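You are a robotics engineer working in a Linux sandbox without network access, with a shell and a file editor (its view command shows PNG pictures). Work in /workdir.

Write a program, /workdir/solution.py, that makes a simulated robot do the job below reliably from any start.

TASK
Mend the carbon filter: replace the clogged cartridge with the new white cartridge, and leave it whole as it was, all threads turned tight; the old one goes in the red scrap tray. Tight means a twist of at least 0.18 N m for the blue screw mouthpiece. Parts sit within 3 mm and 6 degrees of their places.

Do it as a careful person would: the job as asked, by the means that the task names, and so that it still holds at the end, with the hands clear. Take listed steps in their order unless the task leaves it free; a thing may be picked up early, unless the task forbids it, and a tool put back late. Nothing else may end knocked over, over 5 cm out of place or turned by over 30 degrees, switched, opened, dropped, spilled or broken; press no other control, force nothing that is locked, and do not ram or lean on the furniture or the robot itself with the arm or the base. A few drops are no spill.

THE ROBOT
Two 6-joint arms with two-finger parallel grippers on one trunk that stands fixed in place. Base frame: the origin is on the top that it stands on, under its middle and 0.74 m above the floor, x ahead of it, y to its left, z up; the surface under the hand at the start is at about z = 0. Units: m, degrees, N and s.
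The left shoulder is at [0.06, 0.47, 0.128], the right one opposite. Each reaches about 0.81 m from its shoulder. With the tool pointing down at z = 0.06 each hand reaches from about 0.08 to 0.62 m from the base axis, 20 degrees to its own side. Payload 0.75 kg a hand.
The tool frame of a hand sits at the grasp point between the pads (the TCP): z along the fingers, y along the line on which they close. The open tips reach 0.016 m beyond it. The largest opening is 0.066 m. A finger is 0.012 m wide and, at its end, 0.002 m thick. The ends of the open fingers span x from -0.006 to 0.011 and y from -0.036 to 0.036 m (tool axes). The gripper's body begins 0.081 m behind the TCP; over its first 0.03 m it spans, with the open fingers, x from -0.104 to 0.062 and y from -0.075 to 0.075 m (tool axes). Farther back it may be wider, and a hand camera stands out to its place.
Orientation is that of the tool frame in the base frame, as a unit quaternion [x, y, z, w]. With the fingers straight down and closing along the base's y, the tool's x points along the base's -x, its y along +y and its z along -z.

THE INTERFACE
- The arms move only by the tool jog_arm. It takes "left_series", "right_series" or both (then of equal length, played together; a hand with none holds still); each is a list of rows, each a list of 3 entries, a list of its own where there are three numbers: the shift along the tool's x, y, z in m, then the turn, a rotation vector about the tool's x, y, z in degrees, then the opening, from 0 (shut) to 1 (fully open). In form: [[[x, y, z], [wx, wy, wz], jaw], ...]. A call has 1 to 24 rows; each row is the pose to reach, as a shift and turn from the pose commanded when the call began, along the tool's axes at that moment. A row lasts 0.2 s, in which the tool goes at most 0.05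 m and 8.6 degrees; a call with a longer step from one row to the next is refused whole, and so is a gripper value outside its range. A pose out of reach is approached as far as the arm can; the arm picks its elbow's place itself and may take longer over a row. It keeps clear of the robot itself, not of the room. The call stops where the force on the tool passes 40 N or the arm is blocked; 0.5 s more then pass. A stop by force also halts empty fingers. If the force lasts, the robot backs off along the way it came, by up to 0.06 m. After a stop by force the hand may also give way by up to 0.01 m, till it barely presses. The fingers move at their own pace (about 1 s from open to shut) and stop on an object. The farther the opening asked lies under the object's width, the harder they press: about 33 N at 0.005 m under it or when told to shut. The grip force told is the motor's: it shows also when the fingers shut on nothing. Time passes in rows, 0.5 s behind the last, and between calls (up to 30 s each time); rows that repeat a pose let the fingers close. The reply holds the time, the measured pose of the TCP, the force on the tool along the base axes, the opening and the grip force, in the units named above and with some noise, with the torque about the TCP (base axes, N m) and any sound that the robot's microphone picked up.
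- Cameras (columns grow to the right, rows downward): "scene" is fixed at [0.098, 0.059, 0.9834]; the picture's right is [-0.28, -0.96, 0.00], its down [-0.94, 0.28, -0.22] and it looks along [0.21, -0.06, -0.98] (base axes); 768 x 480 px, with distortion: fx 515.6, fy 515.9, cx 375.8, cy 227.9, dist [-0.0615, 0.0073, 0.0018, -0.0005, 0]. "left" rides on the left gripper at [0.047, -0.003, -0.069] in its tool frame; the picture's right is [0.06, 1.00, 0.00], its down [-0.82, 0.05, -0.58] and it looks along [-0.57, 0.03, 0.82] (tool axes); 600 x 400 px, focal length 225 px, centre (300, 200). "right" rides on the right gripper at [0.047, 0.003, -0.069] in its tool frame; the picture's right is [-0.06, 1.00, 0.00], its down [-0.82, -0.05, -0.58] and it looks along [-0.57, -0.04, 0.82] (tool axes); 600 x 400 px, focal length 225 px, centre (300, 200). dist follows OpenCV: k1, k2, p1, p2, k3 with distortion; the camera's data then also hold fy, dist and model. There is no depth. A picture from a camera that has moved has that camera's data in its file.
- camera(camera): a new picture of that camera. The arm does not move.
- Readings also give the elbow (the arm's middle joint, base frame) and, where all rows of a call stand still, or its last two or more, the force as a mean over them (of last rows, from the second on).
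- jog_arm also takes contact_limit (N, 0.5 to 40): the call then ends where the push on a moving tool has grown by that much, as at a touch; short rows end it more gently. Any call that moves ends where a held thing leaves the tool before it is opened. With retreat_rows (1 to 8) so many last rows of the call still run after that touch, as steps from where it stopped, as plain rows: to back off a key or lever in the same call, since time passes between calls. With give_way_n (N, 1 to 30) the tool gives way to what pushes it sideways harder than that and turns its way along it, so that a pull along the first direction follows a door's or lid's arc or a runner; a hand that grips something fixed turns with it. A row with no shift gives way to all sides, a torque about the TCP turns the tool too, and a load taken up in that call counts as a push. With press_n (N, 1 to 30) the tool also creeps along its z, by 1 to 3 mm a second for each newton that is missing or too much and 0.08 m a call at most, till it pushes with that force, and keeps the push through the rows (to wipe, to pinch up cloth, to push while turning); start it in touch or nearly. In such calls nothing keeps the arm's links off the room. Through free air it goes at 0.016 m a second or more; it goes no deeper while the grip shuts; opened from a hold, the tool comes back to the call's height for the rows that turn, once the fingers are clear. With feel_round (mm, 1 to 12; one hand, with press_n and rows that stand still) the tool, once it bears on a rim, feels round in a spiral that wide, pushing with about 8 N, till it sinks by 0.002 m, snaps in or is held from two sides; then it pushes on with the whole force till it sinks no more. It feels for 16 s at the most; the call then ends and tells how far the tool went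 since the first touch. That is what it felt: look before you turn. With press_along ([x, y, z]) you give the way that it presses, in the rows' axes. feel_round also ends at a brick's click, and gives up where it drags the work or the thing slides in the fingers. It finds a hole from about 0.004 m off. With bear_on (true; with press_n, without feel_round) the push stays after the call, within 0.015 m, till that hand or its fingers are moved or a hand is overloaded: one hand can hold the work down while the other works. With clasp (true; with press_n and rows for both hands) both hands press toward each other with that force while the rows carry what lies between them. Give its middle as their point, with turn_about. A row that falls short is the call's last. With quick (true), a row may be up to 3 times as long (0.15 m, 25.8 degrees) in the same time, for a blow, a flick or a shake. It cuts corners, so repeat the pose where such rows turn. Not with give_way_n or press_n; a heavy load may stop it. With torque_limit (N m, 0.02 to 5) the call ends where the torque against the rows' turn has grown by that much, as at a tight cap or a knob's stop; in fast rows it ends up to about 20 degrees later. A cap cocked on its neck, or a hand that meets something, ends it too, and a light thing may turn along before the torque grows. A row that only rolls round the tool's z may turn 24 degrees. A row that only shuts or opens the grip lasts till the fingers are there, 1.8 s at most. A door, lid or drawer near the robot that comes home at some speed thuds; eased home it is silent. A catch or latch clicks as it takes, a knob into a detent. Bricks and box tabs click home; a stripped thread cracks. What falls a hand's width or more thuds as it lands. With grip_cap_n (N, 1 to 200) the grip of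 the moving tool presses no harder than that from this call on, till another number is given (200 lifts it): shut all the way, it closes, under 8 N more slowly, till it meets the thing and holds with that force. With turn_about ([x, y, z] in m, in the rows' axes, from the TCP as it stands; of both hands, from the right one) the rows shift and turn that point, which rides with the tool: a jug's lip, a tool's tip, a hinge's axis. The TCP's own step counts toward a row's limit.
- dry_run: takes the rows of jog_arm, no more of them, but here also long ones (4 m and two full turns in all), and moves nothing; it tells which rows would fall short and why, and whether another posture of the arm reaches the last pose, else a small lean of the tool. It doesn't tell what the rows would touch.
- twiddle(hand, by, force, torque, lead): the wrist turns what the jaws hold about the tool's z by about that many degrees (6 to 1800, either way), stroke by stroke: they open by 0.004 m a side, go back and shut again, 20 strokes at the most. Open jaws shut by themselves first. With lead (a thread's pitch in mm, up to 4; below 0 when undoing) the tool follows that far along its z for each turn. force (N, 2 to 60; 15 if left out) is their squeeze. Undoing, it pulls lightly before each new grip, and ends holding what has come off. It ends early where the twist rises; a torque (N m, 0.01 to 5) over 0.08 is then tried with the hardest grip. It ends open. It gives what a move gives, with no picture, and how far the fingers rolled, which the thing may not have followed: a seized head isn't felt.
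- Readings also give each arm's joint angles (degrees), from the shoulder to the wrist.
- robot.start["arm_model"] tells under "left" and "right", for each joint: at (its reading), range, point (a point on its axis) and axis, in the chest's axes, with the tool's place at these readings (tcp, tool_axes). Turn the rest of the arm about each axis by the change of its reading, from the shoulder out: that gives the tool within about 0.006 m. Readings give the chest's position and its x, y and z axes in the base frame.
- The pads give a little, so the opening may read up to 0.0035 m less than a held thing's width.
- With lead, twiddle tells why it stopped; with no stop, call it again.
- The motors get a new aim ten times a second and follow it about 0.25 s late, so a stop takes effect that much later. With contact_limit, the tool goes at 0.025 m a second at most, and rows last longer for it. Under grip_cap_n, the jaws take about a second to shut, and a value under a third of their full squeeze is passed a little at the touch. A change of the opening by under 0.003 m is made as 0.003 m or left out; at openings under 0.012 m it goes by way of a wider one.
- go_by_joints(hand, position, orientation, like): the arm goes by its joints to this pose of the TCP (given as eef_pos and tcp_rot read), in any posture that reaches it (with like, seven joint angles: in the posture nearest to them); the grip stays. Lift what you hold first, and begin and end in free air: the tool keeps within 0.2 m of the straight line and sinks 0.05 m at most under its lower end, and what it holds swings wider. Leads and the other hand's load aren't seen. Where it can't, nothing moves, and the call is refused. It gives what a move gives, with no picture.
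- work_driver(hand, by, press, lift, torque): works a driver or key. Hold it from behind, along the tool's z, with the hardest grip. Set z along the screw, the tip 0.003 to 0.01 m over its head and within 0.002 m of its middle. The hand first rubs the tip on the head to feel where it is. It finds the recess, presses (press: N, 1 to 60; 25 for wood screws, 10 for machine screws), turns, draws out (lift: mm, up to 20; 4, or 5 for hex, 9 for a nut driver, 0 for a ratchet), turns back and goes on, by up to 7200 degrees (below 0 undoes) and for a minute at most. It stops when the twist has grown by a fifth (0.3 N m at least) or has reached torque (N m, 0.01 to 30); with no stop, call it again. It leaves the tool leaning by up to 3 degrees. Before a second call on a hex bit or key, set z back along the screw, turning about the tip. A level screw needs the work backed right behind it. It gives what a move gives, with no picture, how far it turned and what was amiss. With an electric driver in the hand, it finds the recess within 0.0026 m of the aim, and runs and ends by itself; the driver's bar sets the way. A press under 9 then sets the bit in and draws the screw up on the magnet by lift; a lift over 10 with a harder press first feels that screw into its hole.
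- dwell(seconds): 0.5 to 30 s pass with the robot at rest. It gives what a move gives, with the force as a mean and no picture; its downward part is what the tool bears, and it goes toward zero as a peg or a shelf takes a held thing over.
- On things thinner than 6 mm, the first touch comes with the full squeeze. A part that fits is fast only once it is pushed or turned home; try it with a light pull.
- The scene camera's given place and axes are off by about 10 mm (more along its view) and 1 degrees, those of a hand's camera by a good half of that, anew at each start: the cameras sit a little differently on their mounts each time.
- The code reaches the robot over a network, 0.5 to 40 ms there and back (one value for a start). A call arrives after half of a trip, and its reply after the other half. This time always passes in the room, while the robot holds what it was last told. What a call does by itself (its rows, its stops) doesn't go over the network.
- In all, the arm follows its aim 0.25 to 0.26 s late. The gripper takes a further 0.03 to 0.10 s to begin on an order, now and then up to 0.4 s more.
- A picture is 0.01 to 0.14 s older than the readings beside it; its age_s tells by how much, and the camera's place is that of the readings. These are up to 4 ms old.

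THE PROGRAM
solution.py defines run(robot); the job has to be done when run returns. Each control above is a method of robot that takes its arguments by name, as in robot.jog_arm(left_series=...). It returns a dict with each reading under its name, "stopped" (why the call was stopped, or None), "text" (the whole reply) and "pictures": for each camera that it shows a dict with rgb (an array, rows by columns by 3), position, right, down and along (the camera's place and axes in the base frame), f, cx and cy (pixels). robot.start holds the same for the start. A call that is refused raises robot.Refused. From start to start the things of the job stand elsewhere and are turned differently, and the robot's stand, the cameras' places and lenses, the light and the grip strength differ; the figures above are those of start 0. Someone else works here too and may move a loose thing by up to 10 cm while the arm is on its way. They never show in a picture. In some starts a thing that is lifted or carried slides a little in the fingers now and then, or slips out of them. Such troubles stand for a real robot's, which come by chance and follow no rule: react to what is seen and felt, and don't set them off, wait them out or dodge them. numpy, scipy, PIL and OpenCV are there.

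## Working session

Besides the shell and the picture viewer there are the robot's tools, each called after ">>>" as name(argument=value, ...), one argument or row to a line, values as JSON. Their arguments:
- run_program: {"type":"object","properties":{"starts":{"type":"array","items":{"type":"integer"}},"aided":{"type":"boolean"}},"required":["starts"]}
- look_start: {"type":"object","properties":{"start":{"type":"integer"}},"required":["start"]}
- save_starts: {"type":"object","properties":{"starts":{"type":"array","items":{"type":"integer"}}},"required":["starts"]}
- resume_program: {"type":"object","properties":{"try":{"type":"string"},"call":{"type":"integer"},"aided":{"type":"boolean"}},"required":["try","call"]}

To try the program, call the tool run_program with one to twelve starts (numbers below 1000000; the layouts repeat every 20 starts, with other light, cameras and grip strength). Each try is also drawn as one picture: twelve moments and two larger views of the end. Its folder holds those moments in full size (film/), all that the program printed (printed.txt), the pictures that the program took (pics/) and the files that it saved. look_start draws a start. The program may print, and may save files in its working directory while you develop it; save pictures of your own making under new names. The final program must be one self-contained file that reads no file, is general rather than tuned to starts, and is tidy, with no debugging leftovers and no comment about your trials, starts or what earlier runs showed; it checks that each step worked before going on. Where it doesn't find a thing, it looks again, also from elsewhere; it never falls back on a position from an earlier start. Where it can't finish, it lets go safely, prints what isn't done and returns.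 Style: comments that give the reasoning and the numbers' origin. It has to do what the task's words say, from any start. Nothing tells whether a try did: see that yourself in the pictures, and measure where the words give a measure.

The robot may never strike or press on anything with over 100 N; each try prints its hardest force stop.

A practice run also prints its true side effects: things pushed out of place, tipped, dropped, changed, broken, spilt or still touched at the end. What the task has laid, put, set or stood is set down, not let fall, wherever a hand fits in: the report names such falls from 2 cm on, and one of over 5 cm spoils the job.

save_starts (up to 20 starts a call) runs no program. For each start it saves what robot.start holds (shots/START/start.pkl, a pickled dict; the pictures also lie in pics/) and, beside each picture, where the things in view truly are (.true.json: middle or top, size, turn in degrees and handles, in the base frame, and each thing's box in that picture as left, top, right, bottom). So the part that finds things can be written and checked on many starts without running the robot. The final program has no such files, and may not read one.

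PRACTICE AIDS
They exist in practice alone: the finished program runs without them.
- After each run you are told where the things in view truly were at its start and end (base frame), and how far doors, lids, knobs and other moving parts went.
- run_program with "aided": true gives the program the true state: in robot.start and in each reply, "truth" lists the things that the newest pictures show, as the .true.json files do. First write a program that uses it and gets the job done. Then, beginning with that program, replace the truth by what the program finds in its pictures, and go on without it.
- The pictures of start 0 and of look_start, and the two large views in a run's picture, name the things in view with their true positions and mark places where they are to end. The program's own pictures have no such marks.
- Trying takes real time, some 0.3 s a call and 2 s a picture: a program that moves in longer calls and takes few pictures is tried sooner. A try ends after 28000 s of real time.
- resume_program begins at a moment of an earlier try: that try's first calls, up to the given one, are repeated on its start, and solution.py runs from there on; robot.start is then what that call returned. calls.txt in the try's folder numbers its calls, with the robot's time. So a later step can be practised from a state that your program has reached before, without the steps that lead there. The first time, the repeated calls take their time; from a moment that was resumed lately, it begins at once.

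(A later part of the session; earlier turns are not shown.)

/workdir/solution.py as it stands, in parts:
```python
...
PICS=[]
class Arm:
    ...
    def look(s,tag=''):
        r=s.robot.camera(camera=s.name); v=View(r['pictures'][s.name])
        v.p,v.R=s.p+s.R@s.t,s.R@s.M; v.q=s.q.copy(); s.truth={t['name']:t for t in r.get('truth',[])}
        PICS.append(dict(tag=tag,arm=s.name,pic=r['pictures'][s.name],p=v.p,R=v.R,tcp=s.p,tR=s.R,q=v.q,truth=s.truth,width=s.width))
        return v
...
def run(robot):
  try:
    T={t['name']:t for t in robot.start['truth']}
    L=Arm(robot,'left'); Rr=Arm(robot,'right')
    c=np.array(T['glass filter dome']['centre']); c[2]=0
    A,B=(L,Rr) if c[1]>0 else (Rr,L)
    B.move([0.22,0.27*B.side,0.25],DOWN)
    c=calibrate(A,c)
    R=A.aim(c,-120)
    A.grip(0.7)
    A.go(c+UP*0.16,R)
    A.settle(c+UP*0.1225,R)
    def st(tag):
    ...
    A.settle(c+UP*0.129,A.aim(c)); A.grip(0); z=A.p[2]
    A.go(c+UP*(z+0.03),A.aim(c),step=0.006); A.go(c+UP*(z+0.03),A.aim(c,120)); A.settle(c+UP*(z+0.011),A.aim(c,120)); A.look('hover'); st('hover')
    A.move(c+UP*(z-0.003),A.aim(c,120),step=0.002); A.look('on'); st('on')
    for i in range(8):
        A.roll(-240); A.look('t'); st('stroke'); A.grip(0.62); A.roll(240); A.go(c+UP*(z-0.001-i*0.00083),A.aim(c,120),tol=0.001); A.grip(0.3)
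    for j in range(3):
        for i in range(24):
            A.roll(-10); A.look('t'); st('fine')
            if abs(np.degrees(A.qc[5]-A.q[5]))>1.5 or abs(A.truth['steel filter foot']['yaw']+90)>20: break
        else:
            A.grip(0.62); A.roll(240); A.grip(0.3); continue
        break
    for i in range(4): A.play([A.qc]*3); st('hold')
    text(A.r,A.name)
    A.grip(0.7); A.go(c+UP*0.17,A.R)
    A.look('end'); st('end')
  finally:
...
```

```bash
mkdir -p /workdir/src && cd /workdir/src && cat > 1_base.py <<'E'
import cv2
import numpy as np
from scipy.optimize import least_squares
from scipy.spatial.transform import Rotation

UP = np.array([0.0, 0.0, 1.0])


class Trouble(Exception):
    """A step has failed for good."""


class Retry(Trouble):
    """A step has failed in a way that looking again and starting it anew can mend."""


def turn(vector):
    """Rotation matrix of a rotation vector in radians."""
    return cv2.Rodrigues(np.asarray(vector, float))[0]


def turn_vector(matrix):
    return Rotation.from_matrix(matrix).as_rotvec()


def unit(v):
    return v / np.linalg.norm(v, axis=-1, keepdims=True)


def at(p, z):
    """The point at height z over p."""
    return np.array([p[0], p[1], z])


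def apart(a, b):
    """Distance seen from above."""
    return np.linalg.norm((np.asarray(a) - b)[..., :2], axis=-1)


def soft(residuals):
    """Residuals whose squares grow only like a logarithm, so that stray edges count little."""
    return np.sign(residuals) * np.sqrt(np.log1p(residuals ** 2))


E
cat > 2_view.py <<'E'
# ---------------------------------------------------------------- pictures

# Three edges of the open finger on the tool's +y side as the hand camera sees them (tool
# frame, measured by triangulation), and their mirror images for the other finger.
FINGER_EDGES = np.array([[[17.96, 53.37, -30], [8.27, 34.68, 16]],
                         [[8.27, 33, 16], [-1.48, 33, 16]],
                         [[-1.48, 33, 16], [-19.03, 37.69, -35]]]) / 1000
FINGER_EDGES = np.r_[FINGER_EDGES, FINGER_EDGES[:, ::-1] * [1, -1, 1]]
FULL_OPENING = 0.066


class Camera:
    """A pinhole camera at p with the axes (right, down, along) in the columns of R."""

    def __init__(self, p, R, lens):
        self.p, self.R, self.lens = p, R, lens
        self.f, self.centre = lens[0], np.array(lens[1:]) - 0.5

    def pixels(self, points):
        local = (points - self.p) @ self.R
        return self.centre + self.f * local[..., :2] / np.maximum(local[..., 2:], 1e-3)

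    def on_plane(self, pixels, origin, normal=UP):
        flat = (np.asarray(pixels) - self.centre) / self.f
        rays = np.concatenate([flat, np.ones_like(flat[..., :1])], -1) @ self.R.T
        return self.p + rays * ((origin - self.p) @ normal / (rays @ normal))[..., None]

    def off_circle(self, pixels, centre, radius, normal=UP):
        """How many pixels each edge point lies outside the circle."""
        nudged = pixels + np.array([[[0, 0]], [[0.1, 0]], [[0, 0.1]]])
        r = np.linalg.norm(self.on_plane(nudged, centre, normal) - centre, axis=-1)
        return 0.1 * (r[0] - radius) / np.hypot(r[1] - r[0], r[2] - r[0])

    def finger_lines(self, opening=FULL_OPENING):
        """Ends and outward normals of the finger edges, for a camera in the tool frame."""
        inward = np.sign(FINGER_EDGES) * [0, (FULL_OPENING - opening) / 2, 0]
        ends = self.pixels(FINGER_EDGES - inward)
        return ends, unit((ends[:, 1] - ends[:, 0])[:, ::-1] * [-1, 1])


def sample(image, pixels):
    """Bilinear values of an image at an array of pixel positions."""
    flat = np.asarray(pixels, np.float32).reshape(-1, pixels.shape[-2], 2)
    parts = [cv2.remap(image, flat[i:i + 30000], None, cv2.INTER_LINEAR,
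                       borderMode=cv2.BORDER_REPLICATE) for i in range(0, len(flat), 30000)]
    return np.concatenate(parts).reshape(pixels.shape[:-1] + image.shape[2:])


def find_edges(image, pixels, normals, reach):
    """The steepest rise of the image along each normal: its place and its height."""
    steps = np.arange(-reach - 1, reach + 1.01, 0.5)
    lines = pixels[:, None] + steps[:, None] * normals[:, None]
    sideways = normals[:, None, ::-1] * [-1, 1]
    profile = sum(sample(image, lines + k * sideways) for k in (-1, 0, 1)) / 3
    rise = profile[:, 4:] - profile[:, :-4]
    best = np.clip(rise.argmax(1), 1, rise.shape[1] - 2)
    a, b, c = (rise[np.arange(len(best)), best + k] for k in (-1, 0, 1))
    offset = steps[best + 2] + 0.5 * np.clip((a - c) / np.minimum(2 * (a - 2 * b + c), -1e-9), -1, 1)
    return pixels + offset[:, None] * normals, np.where((b >= a) & (b >= c), b, 0)


def fit_mount(picture, given):
    """Where the camera truly sits on the hand, from the outline of the open fingers.

    Returns the camera in the tool frame and the share of the outline that fits."""
    light = np.log(cv2.GaussianBlur(picture['rgb'].sum(2, dtype=np.float32), (0, 0), 0.7) + 30)
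    share = np.linspace(0.1, 0.9, 12)[:, None]
    points = (FINGER_EDGES[:, :1] * (1 - share) + FINGER_EDGES[:, 1:] * share).reshape(-1, 3)
    normals = given.finger_lines()[1].repeat(len(share), 0)

    def camera(x):
        return Camera(given.p + x[:3] / 1000, turn(np.radians(x[3:])) @ given.R, given.lens)

    def misfit(x):
        return np.sum((edges - camera(x).pixels(points)) * normals, 1)[rise > 0.1]

    # The mount is off by some 5 mm and half a degree, so 14 mm each way covers it.
    shifts = np.mgrid[-14:15, -14:15, -14:15].reshape(3, -1).T
    pixels = given.pixels(points - shifts[:, None] / 1000)
    contrast = sample(light, pixels + 3 * normals) - sample(light, pixels - 3 * normals)
    x = np.r_[shifts[np.clip(contrast, -0.12, 0.4).sum(1).argmax()], 0.0, 0.0, 0.0]
    for reach in (6, 3, 2):
        edges, rise = find_edges(light, camera(x).pixels(points), normals, reach)
        x = least_squares(lambda x: np.r_[soft(misfit(x) / 0.5), x[:3] / 5, x[3:] / 0.4], x).x
    return camera(x), np.sum(np.abs(misfit(x)) < 0.7) / len(points)


class View(Camera):
    """A picture of a hand camera, placed in the base frame."""

    def __init__(self, picture, arm):
        mount = arm.mount
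        super().__init__(arm.p + arm.R @ mount.p, arm.R @ mount.R, mount.lens)
        self.arm, self.q, self.tool, self.opening = arm, arm.q, (arm.p, arm.R), arm.opening
        self.fingers = mount.finger_lines(arm.opening)
        self.rgb = cv2.GaussianBlur(picture['rgb'].astype(np.float32), (0, 0), 0.7)
        r, g, b = cv2.split(self.rgb)
        total = r + g + b + 30
        self.feature = {'green': (g - r) / total, 'blue': (b - r) / total, 'yellow': (r - b) / total,
                        'light': np.log(total), 'dark': -np.log(total), 'bore': np.log(b + 10)}

    def shows(self, points):
        """Which points are in the picture and not behind a finger."""
        pixels = self.pixels(points)
        ends, normals = self.fingers
        within = pixels @ normals.T - np.sum(ends[:, 0] * normals, 1) < 3
        behind = within[..., :3].all(-1) | within[..., 3:].all(-1)
        between = np.abs((points - self.tool[0]) @ self.tool[1][:, 1]) < self.opening / 2 + 0.002
        framed = ((pixels > 4) & (pixels < np.array(self.rgb.shape[1::-1]) - 5)).all(-1)
        return framed & (between | ~behind)


def circle(radius, axis=UP, n=48):
    angle = np.linspace(0, 2 * np.pi, n, endpoint=False)[:, None]
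    x = unit(np.cross([0, 1, 0], axis))
    return radius * (np.cos(angle) * x + np.sin(angle) * np.cross(axis, x))


def outline(view, centre, radius, axis=UP, n=48):
    """Pixels of a circle (or of many), their outward normals and which of them show."""
    points = centre[..., None, :] + circle(radius, axis, n)
    pixels = view.pixels(points)
    tangent = np.roll(pixels, -1, -2) - np.roll(pixels, 1, -2)
    normals = unit(tangent[..., ::-1] * [1, -1] + 1e-9)
    normals *= np.sign(np.sum(normals * (pixels - pixels.mean(-2, keepdims=True)), -1, keepdims=True))
    return pixels, normals, view.shows(points)


E
cat > 3_arm.py <<'E'
# ---------------------------------------------------------------- arms

FREE_JOINTS = [0, 1, 3, 4, 5, 6]  # the third of the seven joints is locked
# How far each joint's command must lead before its friction gives (measured). Within that
# band a joint creeps after its command, about a fifth of the way in 2 s.
FRICTION_BAND = np.radians([0.12, 0.8, 0.45, 0.22, 0.3, 0.2])
HAND_LENGTH = 0.2  # from the wrist to the TCP, by the arm model
WRIST_REACH = 0.59  # upper arm and forearm make 0.606; the rest keeps the elbow bent


class Arm:
    """One arm, moved in a frame from which the errors of its joint readings are taken out."""

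    def __init__(self, robot, name):
        self.robot, self.name = robot, name
        start = robot.start
        model, chest = start['arm_model'][name], np.array(start['chest position'])
        self.q0 = np.radians(model['at'])[FREE_JOINTS]
        self.points = np.array(model['point'])[FREE_JOINTS] + chest
        self.axes = unit(np.array(model['axis'])[FREE_JOINTS])
        self.p0 = model['tcp'] + chest
        self.R0 = Rotation.from_matrix(np.transpose(model['tool_axes'])).as_matrix()
        self.shoulder = self.points[1]
        self.roll_sign = -np.sign(self.axes[5] @ self.R0[:, 2])
        picture = start['pictures'][name]
        p, R = self.camera_pose(picture)
        lens = (picture['f'], picture['cx'], picture['cy'])
        self.given_mount = Camera(self.R0.T @ (p - self.p0), self.R0.T @ R, lens)
        self.mount = self.given_mount
        self.errors = np.zeros(7)  # of the six joint readings, and of the height
        self.sag = np.zeros(6)  # lead of the command at which no joint creeps
        self.jaw, self.held = 1.0, None
        self.read(start)
        self.command = self.q

    @staticmethod
    def camera_pose(picture):
        axes = np.transpose([picture['right'], picture['down'], picture['along']])
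        return np.array(picture['position']), Rotation.from_matrix(axes).as_matrix()

    def forward(self, q):
        """Position, axes and Jacobian of the tool for joint angles q."""
        R, shift, axes, points = np.eye(3), np.zeros(3), [], []
        for axis, point, angle in zip(self.axes, self.points, q - self.q0):
            axes.append(R @ axis)
            points.append(R @ point + shift)
            R = R @ turn(axis * angle)
            shift = points[-1] - R @ point
        p = R @ self.p0 + shift
        return p, R @ self.R0, np.vstack([np.cross(axes, p - points).T, np.transpose(axes)])

    def inverse(self, p, R, q):
        for _ in range(60):
            p1, R1, J = self.forward(q)
            miss = np.r_[p - p1, turn_vector(R @ R1.T)]
            if np.abs(miss).max() < 1e-7:
                break
            step = np.linalg.solve(J.T @ J + 1e-7 * np.eye(6), J.T @ miss)
            q = q + step * min(1, 0.3 / np.abs(step).max())
        return q

    def true_pose(self, q, errors):
        p, R, _ = self.forward(q + errors[:6])
        return p + UP * errors[6], R

    def true_joints(self, p, R, q):
        return self.inverse(p - UP * self.errors[6], R, q + self.errors[:6]) - self.errors[:6]

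    def place(self, q):
        self.q = q
        self.p, self.R = self.true_pose(q, self.errors)

    def read(self, reply):
        self.reply = reply  #DEV
        reading = {key[len(self.name) + 1:]: np.array(value) for key, value in reply.items()
                   if key.startswith(self.name + '_')}
        self.opening, self.twist = float(reading['grip_width']), reading['torque'][2]
        self.place(self.inverse(reading['eef_pos'], Rotation.from_quat(reading['tcp_rot']).as_matrix(),
                                np.radians(reading['joint angles'])[FREE_JOINTS]))

    def picture(self, tag=''):
        """A new picture; its camera data give the tool's pose with one more digit."""
        reply = self.robot.camera(camera=self.name)
        picture = reply['pictures'][self.name]
        p, R = self.camera_pose(picture)
        R = R @ self.given_mount.R.T
        self.place(self.inverse(p - R @ self.given_mount.p, R, self.q))
        keep(self, reply, tag)  #DEV
        return picture

    def look(self, tag=''):
        return View(self.picture(tag), self)

    def outward(self, p):
        return unit(at(p - self.shoulder, 0))

    def axes_for(self, p, roll, lean):
        """Tool down with the camera toward the shoulder, rolled, then its tip leant outward."""
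        x = self.outward(p)
        side = np.cross(UP, x)
        return turn(-side * np.radians(lean)) @ turn(UP * np.radians(roll)) @ np.c_[-x, side, -UP]

    def lean_for(self, *points):
        """The least lean, in degrees, with which the TCP reaches all the points."""
        for lean in range(60):
            s, c = HAND_LENGTH * np.sin(np.radians(lean)), HAND_LENGTH * np.cos(np.radians(lean))
            if all(np.hypot(apart(p, self.shoulder) - s, p[2] + c - self.shoulder[2]) < WRIST_REACH
                   for p in points):
                break
        return lean

    def send(self, rows, command, **limits):
        reply = self.robot.jog_arm(**{self.name + '_series': rows}, **limits)
        self.read(reply)
        self.command = self.q if reply['stopped'] else command
        if reply['stopped']: log('STOP', self.name, reply['stopped'])  #DEV
        if self.held and self.opening < self.held.width - 0.006:
            part, self.held = self.held, None
            raise Retry(f'the {part.name} slipped out of the fingers')
        if reply['stopped'] and not limits:
            raise Retry(f'the {self.name} arm was stopped: {reply["stopped"]}')
        return reply['stopped']

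    def play(self, path):
        """Commands a list of joint angles, one a row."""
        for i in range(0, len(path), 24):
            p0, R0, _ = self.forward(self.command)
            rows = [[list(R0.T @ (p - p0)), list(np.degrees(turn_vector(R0.T @ R))), self.jaw]
                    for p, R, _ in map(self.forward, path[i:i + 24])]
            self.send(rows, path[i:i + 24][-1])

    def move(self, p, roll=0, lean=None, step=0.03):
        """A straight move. Each joint that has to turn is led by its friction band."""
        R = self.axes_for(p, roll, self.lean_for(p) if lean is None else lean)
        guess = self.q.copy()
        guess[0] += np.arcsin(np.cross(self.outward(self.p), self.outward(p)) @ self.axes[0])
        guess[5] = np.radians(roll) * self.roll_sign
        q0, change = self.q, self.true_joints(p, R, guess) - self.q
        attitudes = [self.true_pose(q0 + change * k / 8, self.errors)[1] for k in range(9)]
        swing = sum(np.linalg.norm(turn_vector(a.T @ b)) for a, b in zip(attitudes, attitudes[1:]))
        n = int(max(np.linalg.norm(p - self.p) / step, np.degrees(swing) / 6)) + 1
        q, goal, way, path = q0, q0, np.zeros(6), []
        for share in np.arange(1, n + 1) / n:
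            attitude = self.true_pose(q0 + change * share, self.errors)[1]
            q = self.true_joints(self.p + (p - self.p) * share, attitude, q)
            # A joint is left alone till it is a tenth of a degree behind: it would only jump.
            due = np.abs(q - goal) > np.radians([0.08, 0.12, 0.12, 0.12, 0.12, 0.2])
            way, goal = np.where(due, np.sign(q - goal), way), np.where(due, q, goal)
            if not path and n > 1:
                path.append(q0 + self.sag + way * FRICTION_BAND)
            path.append(goal + self.sag + way * FRICTION_BAND)
        self.play(path + path[-1:])
        if step > 0.01:
            self.sag += 0.6 * np.abs(way) * (goal - self.q)
        self.play([self.q + self.sag])

    def go(self, p, roll=0, lean=None, within=0.004):
        for _ in range(3):
            self.move(p, roll, lean)
            if np.linalg.norm(p - self.p) < within:
                break

    def settle(self, p, roll, lean, within=0.0005):
        """Fine positioning. Sliding joints stop a millimetre off, so the rest is crept."""
        R = self.axes_for(p, roll, lean)
        if np.linalg.norm(p - self.p) > 0.004 or np.linalg.norm(turn_vector(R @ self.R.T)) > 0.02:
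            self.go(p, roll, lean)
        weights = np.array([1, 1, 0.5, 0.03, 0.03, 0.01])
        e0 = p - self.p  #DEV
        for i in range(20):
            if apart(p, self.p) < within and abs(p[2] - self.p[2]) < 2 * within:
                break
            J = self.forward(self.q + self.errors[:6])[2] * weights[:, None] * FRICTION_BAND
            miss = np.r_[p - self.p, turn_vector(R @ self.R.T)] * weights
            need = np.linalg.solve(J.T @ J + 2e-8 * np.eye(6), J.T @ miss)
            push = 0.75 * np.clip(5 * need, -1, 1) * FRICTION_BAND
            before = self.q
            self.play([self.q + self.sag + push] * 8)
            CREEP.append((self.name, self.reply['time'], push, self.sag.copy(), before, self.q))  #DEV
        self.play([self.q + self.sag])
        log('settle', i, (e0 * 1000).round(1), ((p - self.p) * 1000).round(1), np.degrees(np.linalg.norm(turn_vector(R @ self.R.T))).round(2))  #DEV

    def roll(self, degrees, step=23, **limits):
        """Turns the wrist alone, counter-clockwise from above. Says if a limit ended it."""
        n = int(abs(degrees) / step) + 1
        rows = [[[0, 0, 0], [0, 0, -degrees * k / n], self.jaw] for k in range(1, n + 1)]
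        command = self.command + np.eye(6)[5] * np.radians(degrees) * self.roll_sign
        return self.send(rows + rows[-1:], command, **limits)

    def grip(self, opening):
        self.jaw = min(1.0, opening / FULL_OPENING)
        self.play([self.command])


E
cat > dev.py <<'E'
import pickle
LOGF=open('log.txt','w'); PICS=[]; CREEP=[]; TRUTH={}
def log(*a):
    with np.printoptions(suppress=True,precision=4,linewidth=200): print(*a,file=LOGF,flush=True)
def keep(arm,reply,tag):
    T={t['name']:t for t in reply.get('truth',[])}; TRUTH.update(T)
    PICS.append(dict(tag=tag,arm=arm.name,pic=reply['pictures'][arm.name],tcp=arm.p,tR=arm.R,q=arm.q,errors=arm.errors.copy(),mount=(arm.mount.p,arm.mount.R,arm.mount.lens),truth=T,all=dict(TRUTH),width=arm.opening,held=arm.held.name if arm.held else None,time=arm.reply['time']))
def dump(**kw): pickle.dump(PICS,open('pics.pkl','wb')); pickle.dump(dict(creep=CREEP,**kw),open('misc.pkl','wb'))


E
cat > ../build.py <<'E'
import sys,glob,re
final='final' in sys.argv
files=sorted(glob.glob('/workdir/src/[0-9]_*.py'))
extra=[a for a in sys.argv[1:] if a.endswith('.py')]
if extra: files=[f for f in files if int(f.split('/')[-1][0])<=int(sys.argv[1])]+extra
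txt=''
for f in files:
    txt+=open(f).read()
    if f.endswith('1_base.py') and not final: txt+=open('/workdir/src/dev.py').read()
if final: txt=''.join(l for l in txt.splitlines(True) if '#DEV' not in l)
open('/workdir/solution.py','w').write(txt.rstrip()+'\n')
E
cat > aided.py <<'E'
class Part:
    def __init__(s,name,height,width,grasp,seat,open_): s.name,s.height,s.width,s.grasp,s.seat,s.open=name,height,width,grasp,seat,open_
def seek2(v,img,c,r,reach,cap,scales):
    uv,nn,ok=outline(v,c,r); m=v.pixels(c); uv,nn=uv[ok],nn[ok]
    if ok.sum()<20: return c,0
    G=np.mgrid[-reach:reach+1,-reach:reach+1].reshape(2,-1).T[:,None]; best=(-9,)
    for k in scales:
        P=m+(uv-m)*k+G
        sc=np.clip((sample(img,P+1.5*nn)-sample(img,P-1.5*nn))/cap,-0.3,1).mean(1); i=sc.argmax()
        if sc[i]>best[0]: best=(sc[i],m+G[i,0],k)
    sc,m,k=best
    return v.on_plane(m,v.p+(c-v.p)/k,v.R[:,2]),sc
def fit2(v,img,c,r,least,n,reaches):
    for reach in reaches:
        uv,nn,ok=outline(v,c,r,UP,n); E,g=find_edges(img,uv,nn,reach); E=E[ok&(g>least)]
        if len(E)<8: return E[:0]
        c=least_squares(lambda x:soft(v.off_circle(E,x,r)*2),c,x_scale=0.001).x
    return E[np.abs(v.off_circle(E,c,r))<1]
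def calibrate(arms,c0):
    O=[]; z=np.zeros(28); base={}
    sig=np.r_[[.02,.02],np.tile(np.r_[np.radians([1.5,1.5,1.5,2.5,2.5,2.5]),.002,[.0003]*3,np.radians([.15]*3)],2)]
    def model(z,A):
        x=(z*sig)[2+13*arms.index(A):][:13]; m=base[A]
        return x[:7],Camera(m.p+x[7:10],turn(x[10:])@m.R,m.lens)
    def res(z):
        r=[z]; cc=c0+np.r_[(z*sig)[:2],0]
        for A,q,E,E2 in O:
            e,m=model(z,A); p,R=A.true_pose(q,e); v=Camera(p+R@m.p,R@m.R,m.lens)
            r+=[.5*soft(v.off_circle(E,at(cc,.0255),.0546)/.6),.4*soft(v.off_circle(E2,at(cc,.139),.0045)/.6)]
        return np.concatenate(r)
    cc=c0
    for A in arms:
        base[A],good=fit_mount(A.robot.start['pictures'][A.name],A.given_mount); A.mount=base[A]; log('mount',good)
        u=A.outward(c0); w=np.cross(UP,u); back=max(0,apart(c0,A.shoulder)-.54); first=True
        for rad,tan,h,roll,tilt in [(-.03,0,.2,0,0),(-.05,0,.23,0,0),(-.03,.04,.18,0,0),(-.07,0,.19,0,20),(-.09,0,.15,0,0),(-.03,-.04,.18,0,0),(-.005,0,.172,-70,0),(-.005,0,.172,70,0),(0,0,.165,0,0)]:
            A.move(at(cc+(rad-back)*u+tan*w,h),roll,tilt); v=A.look('cal'); far=45 if first else 12; first=False
            f1,sc=seek2(v,v.feature['green'],at(cc,.0255),.0546,far,.04,(.94,.97,1,1.03,1.06)); E=fit2(v,v.feature['green'],f1,.0546,.02,72,(5,3,2))
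            B=v.feature['bore']
            t1,sc2=seek2(v,B+np.minimum(cv2.GaussianBlur(v.feature['blue'],(0,0),3),.15)*5,at(cc,.139),.0045,far,.5,(.9,1,1.1)); E2=fit2(v,B,t1,.0045,.15,36,(3,2))
            if len(E2)<30 or sc2<.7: E2=E2[:0]
            if len(E)<25: E=E[:0]
            O.append((A,A.q,E,E2)); z=least_squares(res,z,max_nfev=5).x; cc=c0+np.r_[(z*sig)[:2],0]
            for X in base: X.errors,X.mount=model(z,X); X.place(X.q)
        log('cal',A.name,np.degrees(A.errors[:6]).round(2),(z*sig)[2+13*arms.index(A):][6:10]*1000,(cc-c0)*1000,[(len(o[2]),len(o[3])) for o in O if o[0] is A],res(z)[28:].std())
        if A is arms[0]: home(A)
    return cc
def home(A): A.move(np.array([.2,.3*np.sign(A.shoulder[1]),.25]))
def run(robot):
  try:
    TRUTH.update({t['name']:t for t in robot.start['truth']})
    L,Rr=Arm(robot,'left'),Arm(robot,'right')
    true=lambda n:np.array(TRUTH[n].get('centre'))
    c0=at(true('glass filter dome'),0)
    A,B=(L,Rr) if c0[1]>0 else (Rr,L)
    for X in (L,Rr): X.look('start')
    home(A)
    c=calibrate([B,A],c0); off=c-c0
    M=Part('blue screw mouthpiece',.036,.030,.0195,.1105,.046); D=Part('glass filter dome',.076,.0565,.058,.027,.066)
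    S=Part('brass filter screen',.015,.0164,.0195,.071,.032); O=Part('clogged cartridge',.04,.0415,.03,.031,.06); W=Part('white cartridge',.04,.0415,.03,.031,.06)
    last={}
    def watch(where):
        for n,t in TRUTH.items():
            if 'centre' in t:
                k=(t['centre'],t['yaw'],t['tilt'])
                if n in last and (np.abs(np.subtract(k[0],last[n][0])).max()>.0025 or abs(k[2]-last[n][2])>2): log('   ',where,n,k)
                elif n in last: continue
                last[n]=k
    def look(X,tag): v=X.look(tag); watch(tag); return v
    def pick(X,P,lean,rod):
        X.grip(.066)
        for i in range(4):
            p=at(true(P.name)+off if not rod else c,P.seat if rod else .011)
            if i==0: X.move(at(X.p,max(.17,X.p[2]))); X.move(at(p,.17))
            X.go(at(p,max(p[2]+P.height,.116 if rod else 0)+.035),0,lean); look(X,P.name+' hover')
            if rod or apart(true(P.name)+off,p)<.003: break
        X.grip(P.open); X.settle(at(p,X.p[2]),0,lean,.001); X.move(p+UP*P.grasp,0,lean,.008); X.settle(p+UP*P.grasp,0,lean); look(X,P.name+' around')
        X.grip(0); X.held=P; look(X,P.name+' held'); P.hold=X.p[2]-p[2]; log('held',P.name,X.opening,((X.p-p)*1000).round(1))
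        X.move(at(p,(.124 if rod else .045)+P.hold),0,lean,.006); look(X,P.name+' up')
    def put(X,P,p,lean):
        X.move(at(p,X.p[2]),0,lean); look(X,P.name+' over'); X.go(p+UP*(P.hold+.012),0,lean); look(X,P.name+' low'); X.move(p+UP*(P.hold-.002),0,lean,.003)
        X.held=None; X.grip(P.open); look(X,P.name+' set'); X.move(p+UP*(P.height+.035),0,lean,.01); X.grip(.066); look(X,P.name+' parked')
    def onto(X,P,lean):
        X.move(at(X.p,.126+P.hold),0,lean); X.move(at(c,.126+P.hold),0,lean); X.settle(at(c,.122+P.hold),0,lean); look(X,P.name+' aim')
        X.move(at(c,P.seat+P.hold-.002),0,lean,.003); look(X,P.name+' in'); log('in',P.name,((X.p-at(c,P.seat+P.hold))*1000).round(1))
        X.held=None; X.grip(P.open); look(X,P.name+' on'); X.move(at(c,.17),0,None,.01); X.grip(.066); look(X,P.name+' done')
    s=np.sign(A.shoulder[1]); mid=at(c+[-.115,0,0],.011); mid[1]=np.clip(mid[1],-.03,.03)
    if A is L:
        home(A); pick(B,W,B.lean_for(at(mid,.08)),False); put(B,W,mid,B.lean_for(at(mid,.08))); B.move(at(B.p,.17)); home(B)
    A.grip(.046); A.go(at(c,.165),-120,0); A.settle(at(c,.1235),-120,0); look(A,'screw')
    for i in range(11):
        A.grip(.02); A.roll(240); A.grip(.041); A.roll(-240); look(A,'screw')
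    lean={P:A.lean_for(at(c,.126+P.grasp)) for P in (M,D,S,O,W)}; log('lean',list(lean.values()))
    spots={M:[.06,.115*s,.011],D:[-.02,.125*s,.011],S:[-.1,.09*s,.011]}
    if A is Rr:
        cand=[np.array([x,y,.011]) for x in np.arange(-.12,.09,.01) for y in np.arange(-.33,-.05,.01) if np.hypot(x,y)>.12]
        taken=[true(W.name)-c0]
        for P in (D,M,S):
            spots[P]=min((k for k in cand if min(apart(k,t) for t in taken)>.09),key=lambda k:np.hypot(k[0],k[1])); taken.append(spots[P])
    for P in (M,D,S):
        pick(A,P,lean[P],True); put(A,P,c+spots[P],lean[P])
    pick(A,O,lean[O],True)
    if A is L: put(A,O,at(true('red scrap tray')+off,.015),lean[O])
    else:
        put(A,O,mid,lean[O]); A.move(at(A.p,.17)); home(A); l=B.lean_for(at(mid,.08)); pick(B,O,l,False); put(B,O,at(true('red scrap tray')+off,.015),l); B.move(at(B.p,.17)); home(B)
    for P in (W,S,D,M):
        pick(A,P,lean[P],False); onto(A,P,lean[P])
    A.grip(.046); A.go(at(c,.165),120,0); A.settle(at(c,.1255),120,0); look(A,'screw')
    for i in range(8):
        A.grip(.02); A.roll(-240); A.grip(.041); A.roll(240); look(A,'screw'); log('stroke',((A.p-c)*1000).round(1),[(TRUTH[n]['centre'][2],TRUTH[n]['yaw']) for n in (M.name,'steel filter foot')])
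    tq=[]
    for j in range(4):
        A.grip(.02)
        for i in range(30):
            A.roll(-8); tq.append(A.twist)
            if A.twist>LIMIT: break
        else:
            A.grip(.041); A.roll(240); continue
        break
    log('tq',len(tq),np.median(tq),np.std(tq[:-4]),np.array(tq[-8:]))
    A.grip(.046); look(A,'tight'); A.move(at(c,.2)); A.grip(.066); look(A,'end'); home(A)
  except Retry as e:
    log('RETRY',e); print(e)
    for X in (L,Rr):
        X.held=None; look(X,'lost'); X.grip(.066); X.move(at(X.p,.22)); look(X,'lost')
  finally:
    dump()
LIMIT=.35
E
cd .. && python3 build.py 3 src/aided.py && python3 -c "import ast;ast.parse(open('solution.py').read())"
```

```text
(no output)
```

>>> run_program(
  starts=[0,4],
  aided=true,
)

```text
start 0: the program crashed; ended at 39 s after 33 calls; force stops 0; side effects: none; picture: runs/012_start0/film.png
truly, at the start (base frame, m): white cartridge middle [0.273, -0.193, 0.031], turned 171.0 degrees; glass filter dome middle [0.355, 0.052, 0.065], turned -90.0 degrees; blue screw mouthpiece middle [0.355, 0.052, 0.121], turned -90.0 degrees; scrap top [0.315, 0.287, 0.015], turned -90.0 degrees; steel filter foot middle [0.366, 0.052, 0.064], turned -90.0 degrees; red scrap tray middle [0.315, 0.287, 0.02], turned -90.0 degrees; green work board middle [0.465, 0.052, 0.006], turned -90.0 degrees; filter leaflet middle [0.622, 0.052, 0.144], turned -90.0 degrees
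truly, at the end (base frame, m): white cartridge middle [0.273, -0.193, 0.031], turned 171.0 degrees; glass filter dome middle [0.355, 0.052, 0.065], turned -90.0 degrees; blue screw mouthpiece middle [0.355, 0.052, 0.121], turned -90.0 degrees; scrap top [0.315, 0.287, 0.015], turned -90.0 degrees; red scrap tray middle [0.315, 0.287, 0.02], turned -90.0 degrees; steel filter foot middle [0.366, 0.052, 0.064], turned -90.0 degrees; green work board middle [0.465, 0.052, 0.006], turned -90.0 degrees
the right arm was stopped: stopped in row 14 (right hand): the arm was blocked (upper arm on something outside); the commanded pose is now the measured one
Traceback (most recent call last):
  File "solution.py", line 433, in run
    c=calibrate([B,A],c0); off=c-c0
  File "solution.py", line 421, in calibrate
    if A is arms[0]: home(A)
                     ~~~~^^^
  File "solution.py", line 423, in home
    def home(A): A.move(np.array([.2,.3*np.sign(A.shoulder[1]),.25]))
                 ~~~~~~^^^^^^^^^^^^^^^^^^^^^^^^^^^^^^^^^^^^^^^^^^^^^^
  File "solution.py", line 334, in move
    self.play(path + path[-1:])
    ~~~~~~~~~^^^^^^^^^^^^^^^^^^
  File "solution.py", line 312, in play
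    self.send(rows, path[i:i + 24][-1])
    ~~~~~~~~~^^^^^^^^^^^^^^^^^^^^^^^^^^
  File "solution.py", line 303, in send
    raise Retry(f'the {self.name} arm was stopped: {reply["stopped"]}')
<run_path>.Retry: the right arm was stopped: stopped in row 14 (right hand): the arm was blocked (upper arm on something outside); the commanded pose is now the measured one

During handling of the above exception, another exception occurred:

Traceback (most recent call last):
  File "solution.py", line 500, in run
    X.held=None; look(X,'lost'); X.grip(.066); X.move(at(X.p,.22)); look(X,'lost')
                 ^^^^
UnboundLocalError: cannot access local variable 'look' where it is not associated with a value

start 4: the program ran to its end; ended at 433 s after 305 calls; force stops 0; side effects: cf base tipped; cf base was pushed out of place; picture: runs/012_start4/film.png
truly, at the start (base frame, m): white cartridge middle [0.25, -0.306, 0.031], turned 14.0 degrees; glass filter dome middle [0.305, -0.048, 0.065], turned -90.0 degrees; blue screw mouthpiece middle [0.305, -0.048, 0.121], turned -90.0 degrees; scrap top [0.265, 0.187, 0.015], turned -90.0 degrees; steel filter foot middle [0.316, -0.048, 0.064], turned -90.0 degrees; red scrap tray middle [0.265, 0.187, 0.02], turned -90.0 degrees; green work board middle [0.415, -0.048, 0.006], turned -90.0 degrees; filter leaflet middle [0.572, -0.048, 0.144], turned -90.0 degrees
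truly, at the end (base frame, m): white cartridge middle [0.25, -0.306, 0.031], turned 14.0 degrees; brass filter screen middle [0.357, -0.138, 0.024], turned -174.0 degrees; glass filter dome middle [0.401, -0.116, 0.04], turned -177.0 degrees; blue screw mouthpiece middle [0.296, -0.169, 0.029], turned 13.0 degrees; clogged cartridge middle [0.343, -0.114, 0.039], turned -176.0 degrees; scrap top [0.265, 0.187, 0.015], turned -90.0 degrees; steel filter foot middle [0.349, -0.107, 0.033], turned 179.0 degrees; green work board middle [0.415, -0.048, 0.006], turned -90.0 degrees; red scrap tray middle [0.265, 0.187, 0.02], turned -90.0 degrees; filter leaflet middle [0.572, -0.048, 0.144], turned -90.0 degrees
the brass filter screen slipped out of the fingers
```

View /workdir/runs/012_start0/film.png

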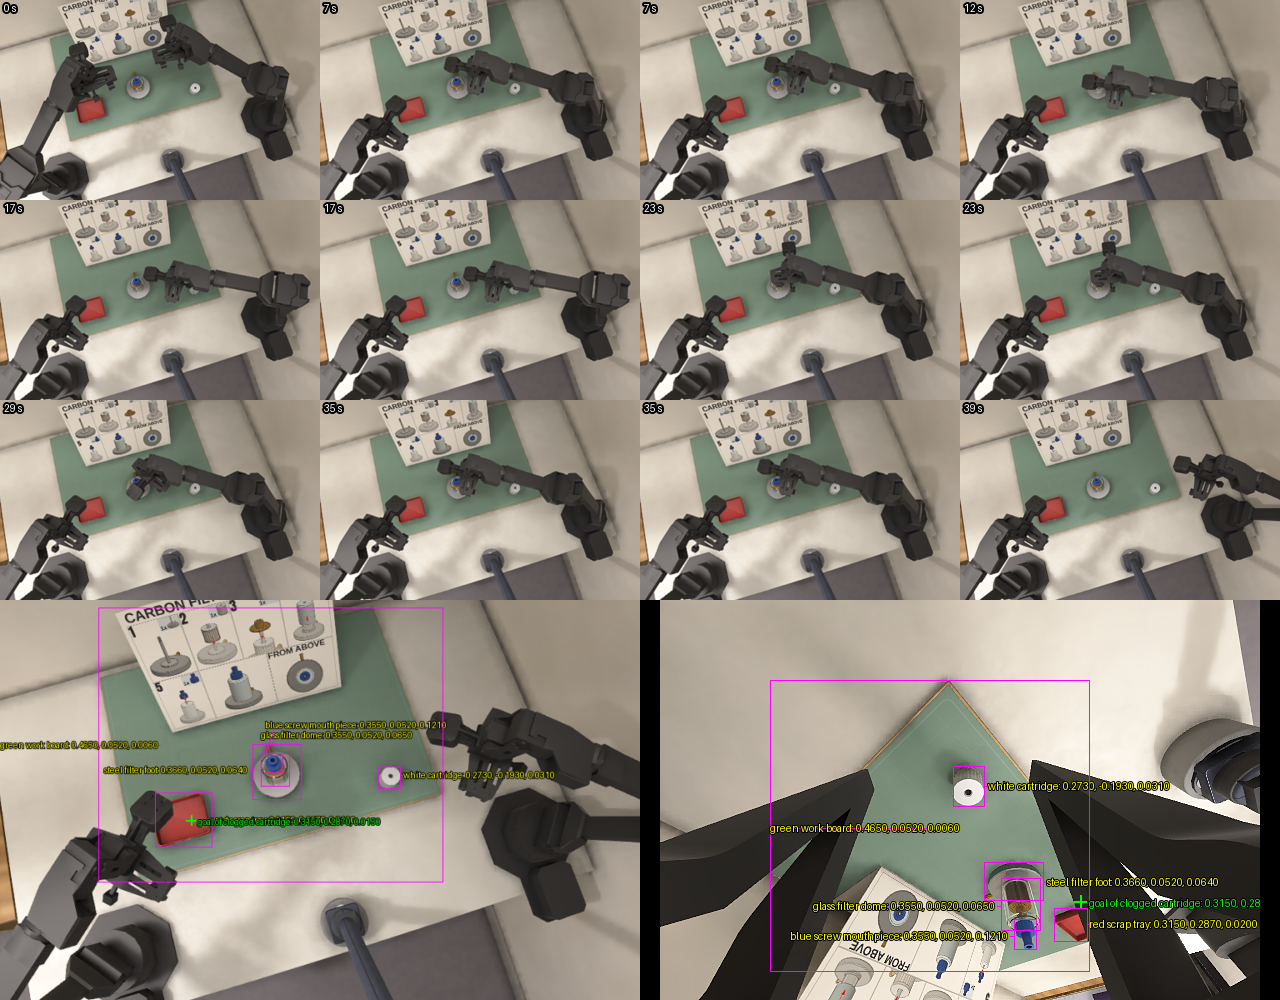

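```bash
cd /workdir && cat runs/012_start0/log.txt; tail -5 runs/012_start0/calls.txt | cut -c1-300; cat runs/012_start4/log.txt | cut -c1-250
```

```text
mount 1.0
cal right [-0.13  0.53 -0.52 -0.68  2.62 -0.94] [ 0.682   0.1463 -0.2256 -0.0955] [-4.8318 -4.1589  0.    ] [(53, 0), (54, 36), (52, 36), (53, 36), (53, 36), (42, 36), (49, 0), (50, 0), (54, 36)] 0.3412860208323888
STOP right stopped in row 14 (right hand): the arm was blocked (upper arm on something outside); the commanded pose is now the measured one
RETRY the right arm was stopped: stopped in row 14 (right hand): the arm was blocked (upper arm on something outside); the commanded pose is now the measured one
29 31.1 s camera
30 34.7 s jog_arm
31 35.4 s jog_arm
32 35.4 s camera
33 39.0 s jog_arm
mount 1.0
cal left [-0.24 -0.39 -0.14  1.75 -0.02 -1.37] [-1.9189  0.2719  0.3674  0.0319] [-3.334  -2.9951  0.    ] [(52, 36), (52, 36), (51, 36), (56, 36), (53, 36), (54, 36), (48, 36), (48, 0), (52, 36)] 0.26635610336268345
mount 1.0
cal right [ 0.11 -0.04 -0.   -1.15  0.72 -2.08] [-1.3267  0.4994  0.4764  0.0094] [ 0.047  -1.4206  0.    ] [(51, 0), (52, 36), (52, 36), (52, 36), (53, 36), (46, 0), (45, 36), (45, 36), (41, 36)] 0.29710838047482285
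settle 19 [ 1.2  2.3 -2.8] [ 1.   1.9 -1.8] 0.89
    screw blue screw mouthpiece ([0.304, -0.049, 0.124], 145.0, 0)
    screw blue screw mouthpiece ([0.304, -0.049, 0.127], 24.0, 0)
lean [0, 0, 0, 0, 0]
settle 1 [-0.2  1.1  0. ] [ 0.2 -0.1 -1.6] 0.27
settle 19 [ 0.6  0.5 -2.7] [ 0.4  0.7 -3. ] 0.26
held blue screw mouthpiece 0.0295 [ 0.1 -0.1 22.6]
    blue screw mouthpiece up blue screw mouthpiece ([0.305, -0.048, 0.142], 21.0, 0)
    blue screw mouthpiece over blue screw mouthpiece ([0.294, -0.167, 0.145], 14.0, 0)
    blue screw mouthpiece low blue screw mouthpiece ([0.295, -0.17, 0.044], 13.0, 0)
    blue screw mouthpiece set blue screw mouthpiece ([0.296, -0.169, 0.029], 13.0, 0)
settle 0 [ 0.2 -0.4  0. ] [ 0.6 -0.4  0. ] 0.17
settle 1 [ 0.2 -0.7 -0.6] [ 0.2 -0.5 -0.5] 0.24
held glass filter dome 0.0563 [ 0.1  1.8 59. ]
    glass filter dome up glass filter dome ([0.304, -0.049, 0.158], -89.0, 1)
    glass filter dome over glass filter dome ([0.378, -0.131, 0.155], -103.0, 1)
    glass filter dome over steel filter foot ([0.349, -0.089, 0.08], -99.0, 47)
    glass filter dome over brass filter screen ([0.346, -0.1, 0.095], -99.0, 47)
    glass filter dome low glass filter dome ([0.389, -0.144, 0.069], -108.0, 17)
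    glass filter dome low steel filter foot ([0.351, -0.105, 0.033], -178.0, 119)
    glass filter dome low brass filter screen ([0.356, -0.128, 0.028], -174.0, 119)
    glass filter dome low clogged cartridge ([0.343, -0.107, 0.042], -173.0, 119)
    glass filter dome set glass filter dome ([0.393, -0.14, 0.068], -108.0, 21)
    glass filter dome parked glass filter dome ([0.402, -0.116, 0.04], -177.0, 90)
    glass filter dome parked brass filter screen ([0.359, -0.133, 0.025], -169.0, 123)
    glass filter dome parked clogged cartridge ([0.345, -0.112, 0.039], -170.0, 119)
    brass filter screen hover brass filter screen ([0.357, -0.138, 0.024], -174.0, 126)
settle 19 [ 2.5 -1.4  0. ] [ 1.9 -1.8  0.8] 0.52
settle 19 [ 1.8 -0.1  0.4] [ 0.7 -0.4 -0.1] 0.28
held brass filter screen 0.0 [-0.8  1.3 19.6]
RETRY the brass filter screen slipped out of the fingers
```

```bash
cd /workdir && python3 - <<'E'
import pickle,numpy as np
np.set_printoptions(suppress=True,precision=2,linewidth=200)
C=pickle.load(open('runs/012_start4/misc.pkl','rb'))['creep']
for n,t,push,sag,a,b in C[:44:2]:
    print(n[0],t,np.degrees(push),np.degrees(sag),np.degrees(b-a))
P=pickle.load(open('runs/012_start0/pics.pkl','rb'))
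for p in P: print(p['arm'],np.degrees(p['q']),p['tcp'])
E
sed -n 1,60p ana5.py | head -40; ls runs/006_start0
```

```text
r 85.8 [ 0.09  0.6  -0.34 -0.1  -0.22 -0.01] [-0.06 -0.61  0.34  0.28  0.11 -0.09] [-0.02 -0.02 -0.15 -0.   -0.05 -0.02]
r 90.0 [ 0.07  0.6   0.23 -0.12 -0.22 -0.02] [-0.06 -0.61  0.34  0.28  0.11 -0.09] [ 0.05  0.04  0.25 -0.11 -0.05 -0.03]
r 94.2 [ 0.09  0.6  -0.24  0.07 -0.22  0.  ] [-0.06 -0.61  0.34  0.28  0.11 -0.09] [ 0.01  0.04 -0.06 -0.    0.02  0.01]
r 98.5 [ 0.01  0.6  -0.08  0.   -0.22  0.  ] [-0.06 -0.61  0.34  0.28  0.11 -0.09] [ 0.06  0.02  0.03 -0.12 -0.04  0.08]
r 102.7 [ 0.03  0.6  -0.15  0.17 -0.22  0.  ] [-0.06 -0.61  0.34  0.28  0.11 -0.09] [ 0.02  0.01  0.02 -0.   -0.03  0.02]
r 107.0 [-0.03  0.6   0.05  0.14 -0.22  0.01] [-0.06 -0.61  0.34  0.28  0.11 -0.09] [-0.   -0.05  0.11 -0.   -0.17  0.15]
r 111.2 [-0.07  0.6   0.26 -0.07 -0.22 -0.02] [-0.06 -0.61  0.34  0.28  0.11 -0.09] [-0.01 -0.01  0.09  0.   -0.08 -0.01]
r 115.4 [-0.02  0.6  -0.17 -0.03 -0.22 -0.  ] [-0.06 -0.61  0.34  0.28  0.11 -0.09] [-0.    0.03 -0.05 -0.    0.02 -0.  ]
r 119.7 [ 0.01  0.6   0.08 -0.01 -0.22  0.  ] [-0.06 -0.61  0.34  0.28  0.11 -0.09] [ 0.    0.01  0.03  0.   -0.03 -0.  ]
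r 123.9 [ 0.    0.6  -0.01 -0.01 -0.22  0.  ] [-0.06 -0.61  0.34  0.28  0.11 -0.09] [ 0.04  0.04 -0.02 -0.12 -0.01  0.06]
r 226.0 [ 0.09  0.25 -0.34  0.17 -0.22 -0.04] [-0.06 -1.02  0.32  0.31  0.01 -0.12] [ 0.06  0.04 -0.34  0.14  0.09  0.06]
r 233.9 [ 0.04  0.6  -0.1   0.17  0.22 -0.01] [-0.06 -1.02  0.32  0.31  0.01 -0.12] [ 0.    0.02 -0.01  0.37  0.17  0.11]
r 238.2 [-0.09  0.6  -0.06 -0.17 -0.19 -0.05] [-0.06 -1.02  0.32  0.31  0.01 -0.12] [-0.02  0.02 -0.04  0.    0.01 -0.02]
r 242.4 [-0.03  0.6  -0.03 -0.17 -0.17 -0.04] [-0.06 -1.02  0.32  0.31  0.01 -0.12] [ 0.02  0.04 -0.05 -0.1   0.07  0.04]
r 246.7 [-0.    0.6   0.05 -0.17 -0.22 -0.04] [-0.06 -1.02  0.32  0.31  0.01 -0.12] [-0.03  0.01  0.03  0.   -0.04  0.07]
r 250.9 [ 0.09  0.6   0.05 -0.17 -0.18 -0.06] [-0.06 -1.02  0.32  0.31  0.01 -0.12] [ 0.   -0.03  0.06  0.   -0.04  0.  ]
r 255.1 [ 0.09  0.6  -0.13 -0.17 -0.12 -0.06] [-0.06 -1.02  0.32  0.31  0.01 -0.12] [-0.01 -0.02  0.05  0.   -0.03 -0.01]
r 259.3 [ 0.08  0.6   0.1  -0.17 -0.15 -0.06] [-0.06 -1.02  0.32  0.31  0.01 -0.12] [-0.03 -0.01  0.02  0.   -0.01 -0.13]
r 263.6 [ 0.09  0.6   0.15 -0.17 -0.22 -0.04] [-0.06 -1.02  0.32  0.31  0.01 -0.12] [ 0.01 -0.01  0.03 -0.   -0.02  0.01]
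r 267.8 [ 0.09  0.6  -0.02 -0.17 -0.22 -0.04] [-0.06 -1.02  0.32  0.31  0.01 -0.12] [ 0.08 -0.02  0.03 -0.16 -0.05  0.1 ]
r 272.0 [ 0.03  0.6   0.12 -0.12 -0.22 -0.04] [-0.06 -1.02  0.32  0.31  0.01 -0.12] [-0.01 -0.01  0.06  0.   -0.05 -0.01]
r 335.6 [-0.09 -0.02  0.02 -0.17 -0.08 -0.01] [-0.02 -0.7   0.57  0.43 -0.36 -0.18] [-0.   -0.   -0.02 -0.    0.02  0.  ]
left [ 49.82   7.45  65.98   0.08 107.3   49.75] [0.31 0.18 0.3 ]
right [ 53.17  26.93  44.26   0.05 109.64  53.08] [ 0.34 -0.09  0.27]
right [ 60.67  33.43  46.12  -0.24 100.51   0.01] [ 0.31 -0.03  0.2 ]
right [ 60.91  31.05  44.47   0.27 104.55   0.03] [ 0.3  -0.04  0.23]
right [65.99 31.34 53.31 -0.35 93.36  0.06] [ 0.27 -0.01  0.18]
right [61.76  7.26 89.77  0.1  60.69  2.51] [ 0.28 -0.06  0.19]
right [61.14 17.1  81.11  0.75 79.38  0.73] [ 0.28 -0.08  0.15]
right [56.61 30.22 55.06  0.87 91.95  0.82] [ 0.34 -0.05  0.18]
right [61.02 37.88 43.32  0.71 96.37 71.1 ] [ 0.32 -0.01  0.17]
right [ 60.93  37.67  44.12   0.56  95.71 -69.27] [ 0.32 -0.01  0.17]
right [60.94 38.91 42.57  1.08 95.59  1.09] [ 0.32 -0.    0.17]
import pickle,sys
exec(open('kin.py').read()); exec(open('vis.py').read())
np.set_printoptions(suppress=True,linewidth=220)
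ALL=pickle.load(open('ana4.pkl','rb'))
def grav(k,q):
    p,R,J=k.fk(q,True); pe=p-R[:,2]*0.13-R[:,0]*0.02
    J=J.copy(); Jz=J[2]+np.cross(J[3:].T,pe-p)[:,2]
    return -Jz
for model in ('offsets','+dz','+mount','+sag','+tcprot','+base'):
  print(model)
  for s,(k,t,M,c,O,x0) in ALL.items():
    for o in O: o['g']=grav(k,o['q'])
    n={'offsets':6,'+dz':7,'+mount':13,'+sag':17,'+tcprot':20,'+base':24}[model]
    def full(z): return np.r_[z[2:],np.zeros(30)]
    def cam(x,o):
        p,R=k.fk(o['q']+np.radians(x[:6]+o['g']*np.r_[0,x[13:17],0]))
        R=rv(np.radians(x[17:20]))@R
        Rb=rv(np.radians([x[20],x[21],0])); p=Rb@(p-k.pts[0])+k.pts[0]+[x[22]/1000,x[23]/1000,0]; R=Rb@R
        return Cam(p+[0,0,x[6]/1000]+R@(t+x[7:10]/1000),R@rv(np.radians(x[10:13]))@M)
    foot=np.r_[c[:2],0.0255]; tip=np.r_[c[:2],.139]
    pri=np.r_[[3]*6,5,[.5]*3,[.2]*3,[5]*4,[3]*3,1,1,3,3][:n]
    def parts(z):
        x=full(z); return [(circle_res(v,o['E'],foot,0.0546+z[0]/1000),circle_res(v,o['E2'],tip,.0046+z[1]/1000)) for o in O for v in [cam(x,o)]]
    res=lambda z:np.r_[np.concatenate([np.r_[a,b] for a,b in parts(z)]),z[2:]/pri*2]
    z=least_squares(res,np.r_[0,0,np.r_[x0,np.zeros(30)][:n]],loss='soft_l1',f_scale=.5).x
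    P=parts(z)
    print(' ',s,'rms %.2f %.2f'%tuple(np.sqrt(np.mean(np.concatenate([p[i] for p in P])**2)) for i in (0,1)),z.round(1))
calls.txt
film
film.png
log.pkl
pics
printed.txt
solution.py
```

```bash
cd /workdir && cat > src/ident.py <<'E'
def run(robot):
    A=Arm(robot,'right'); D=[]
    def rec(tag):
        r=A.reply; A.picture(); PICS.clear()
        D.append((tag,r['time'],A.command.copy(),A.q.copy(),np.r_[r.get('right_mean force',r['right_wrist_force']),r['right_torque']],A.forward(A.q)[2]))
    rec('start'); A.play([A.command]*10); rec('start')
    A.move(np.array([.305,-.048,.2]),0,0); rec('moved')
    q=A.q.copy()
    for i in range(6): A.play([q]*22); rec('rest')
    for j in (1,2,3,0,4):
        for k in list(range(1,13))+list(range(11,-13,-1))+list(range(-11,1)):
            A.play([q+np.eye(6)[j]*FRICTION_BAND*k/6]*3); rec(f'ramp{j}')
    for s in (1,-1):
        q=A.q+s*.6*FRICTION_BAND
        for i in range(10): A.play([q]*17); rec(f'creep{s}')
    pickle.dump(D,open('id.pkl','wb'))
E
python3 build.py 3 src/ident.py
```

```text
(no output)
```

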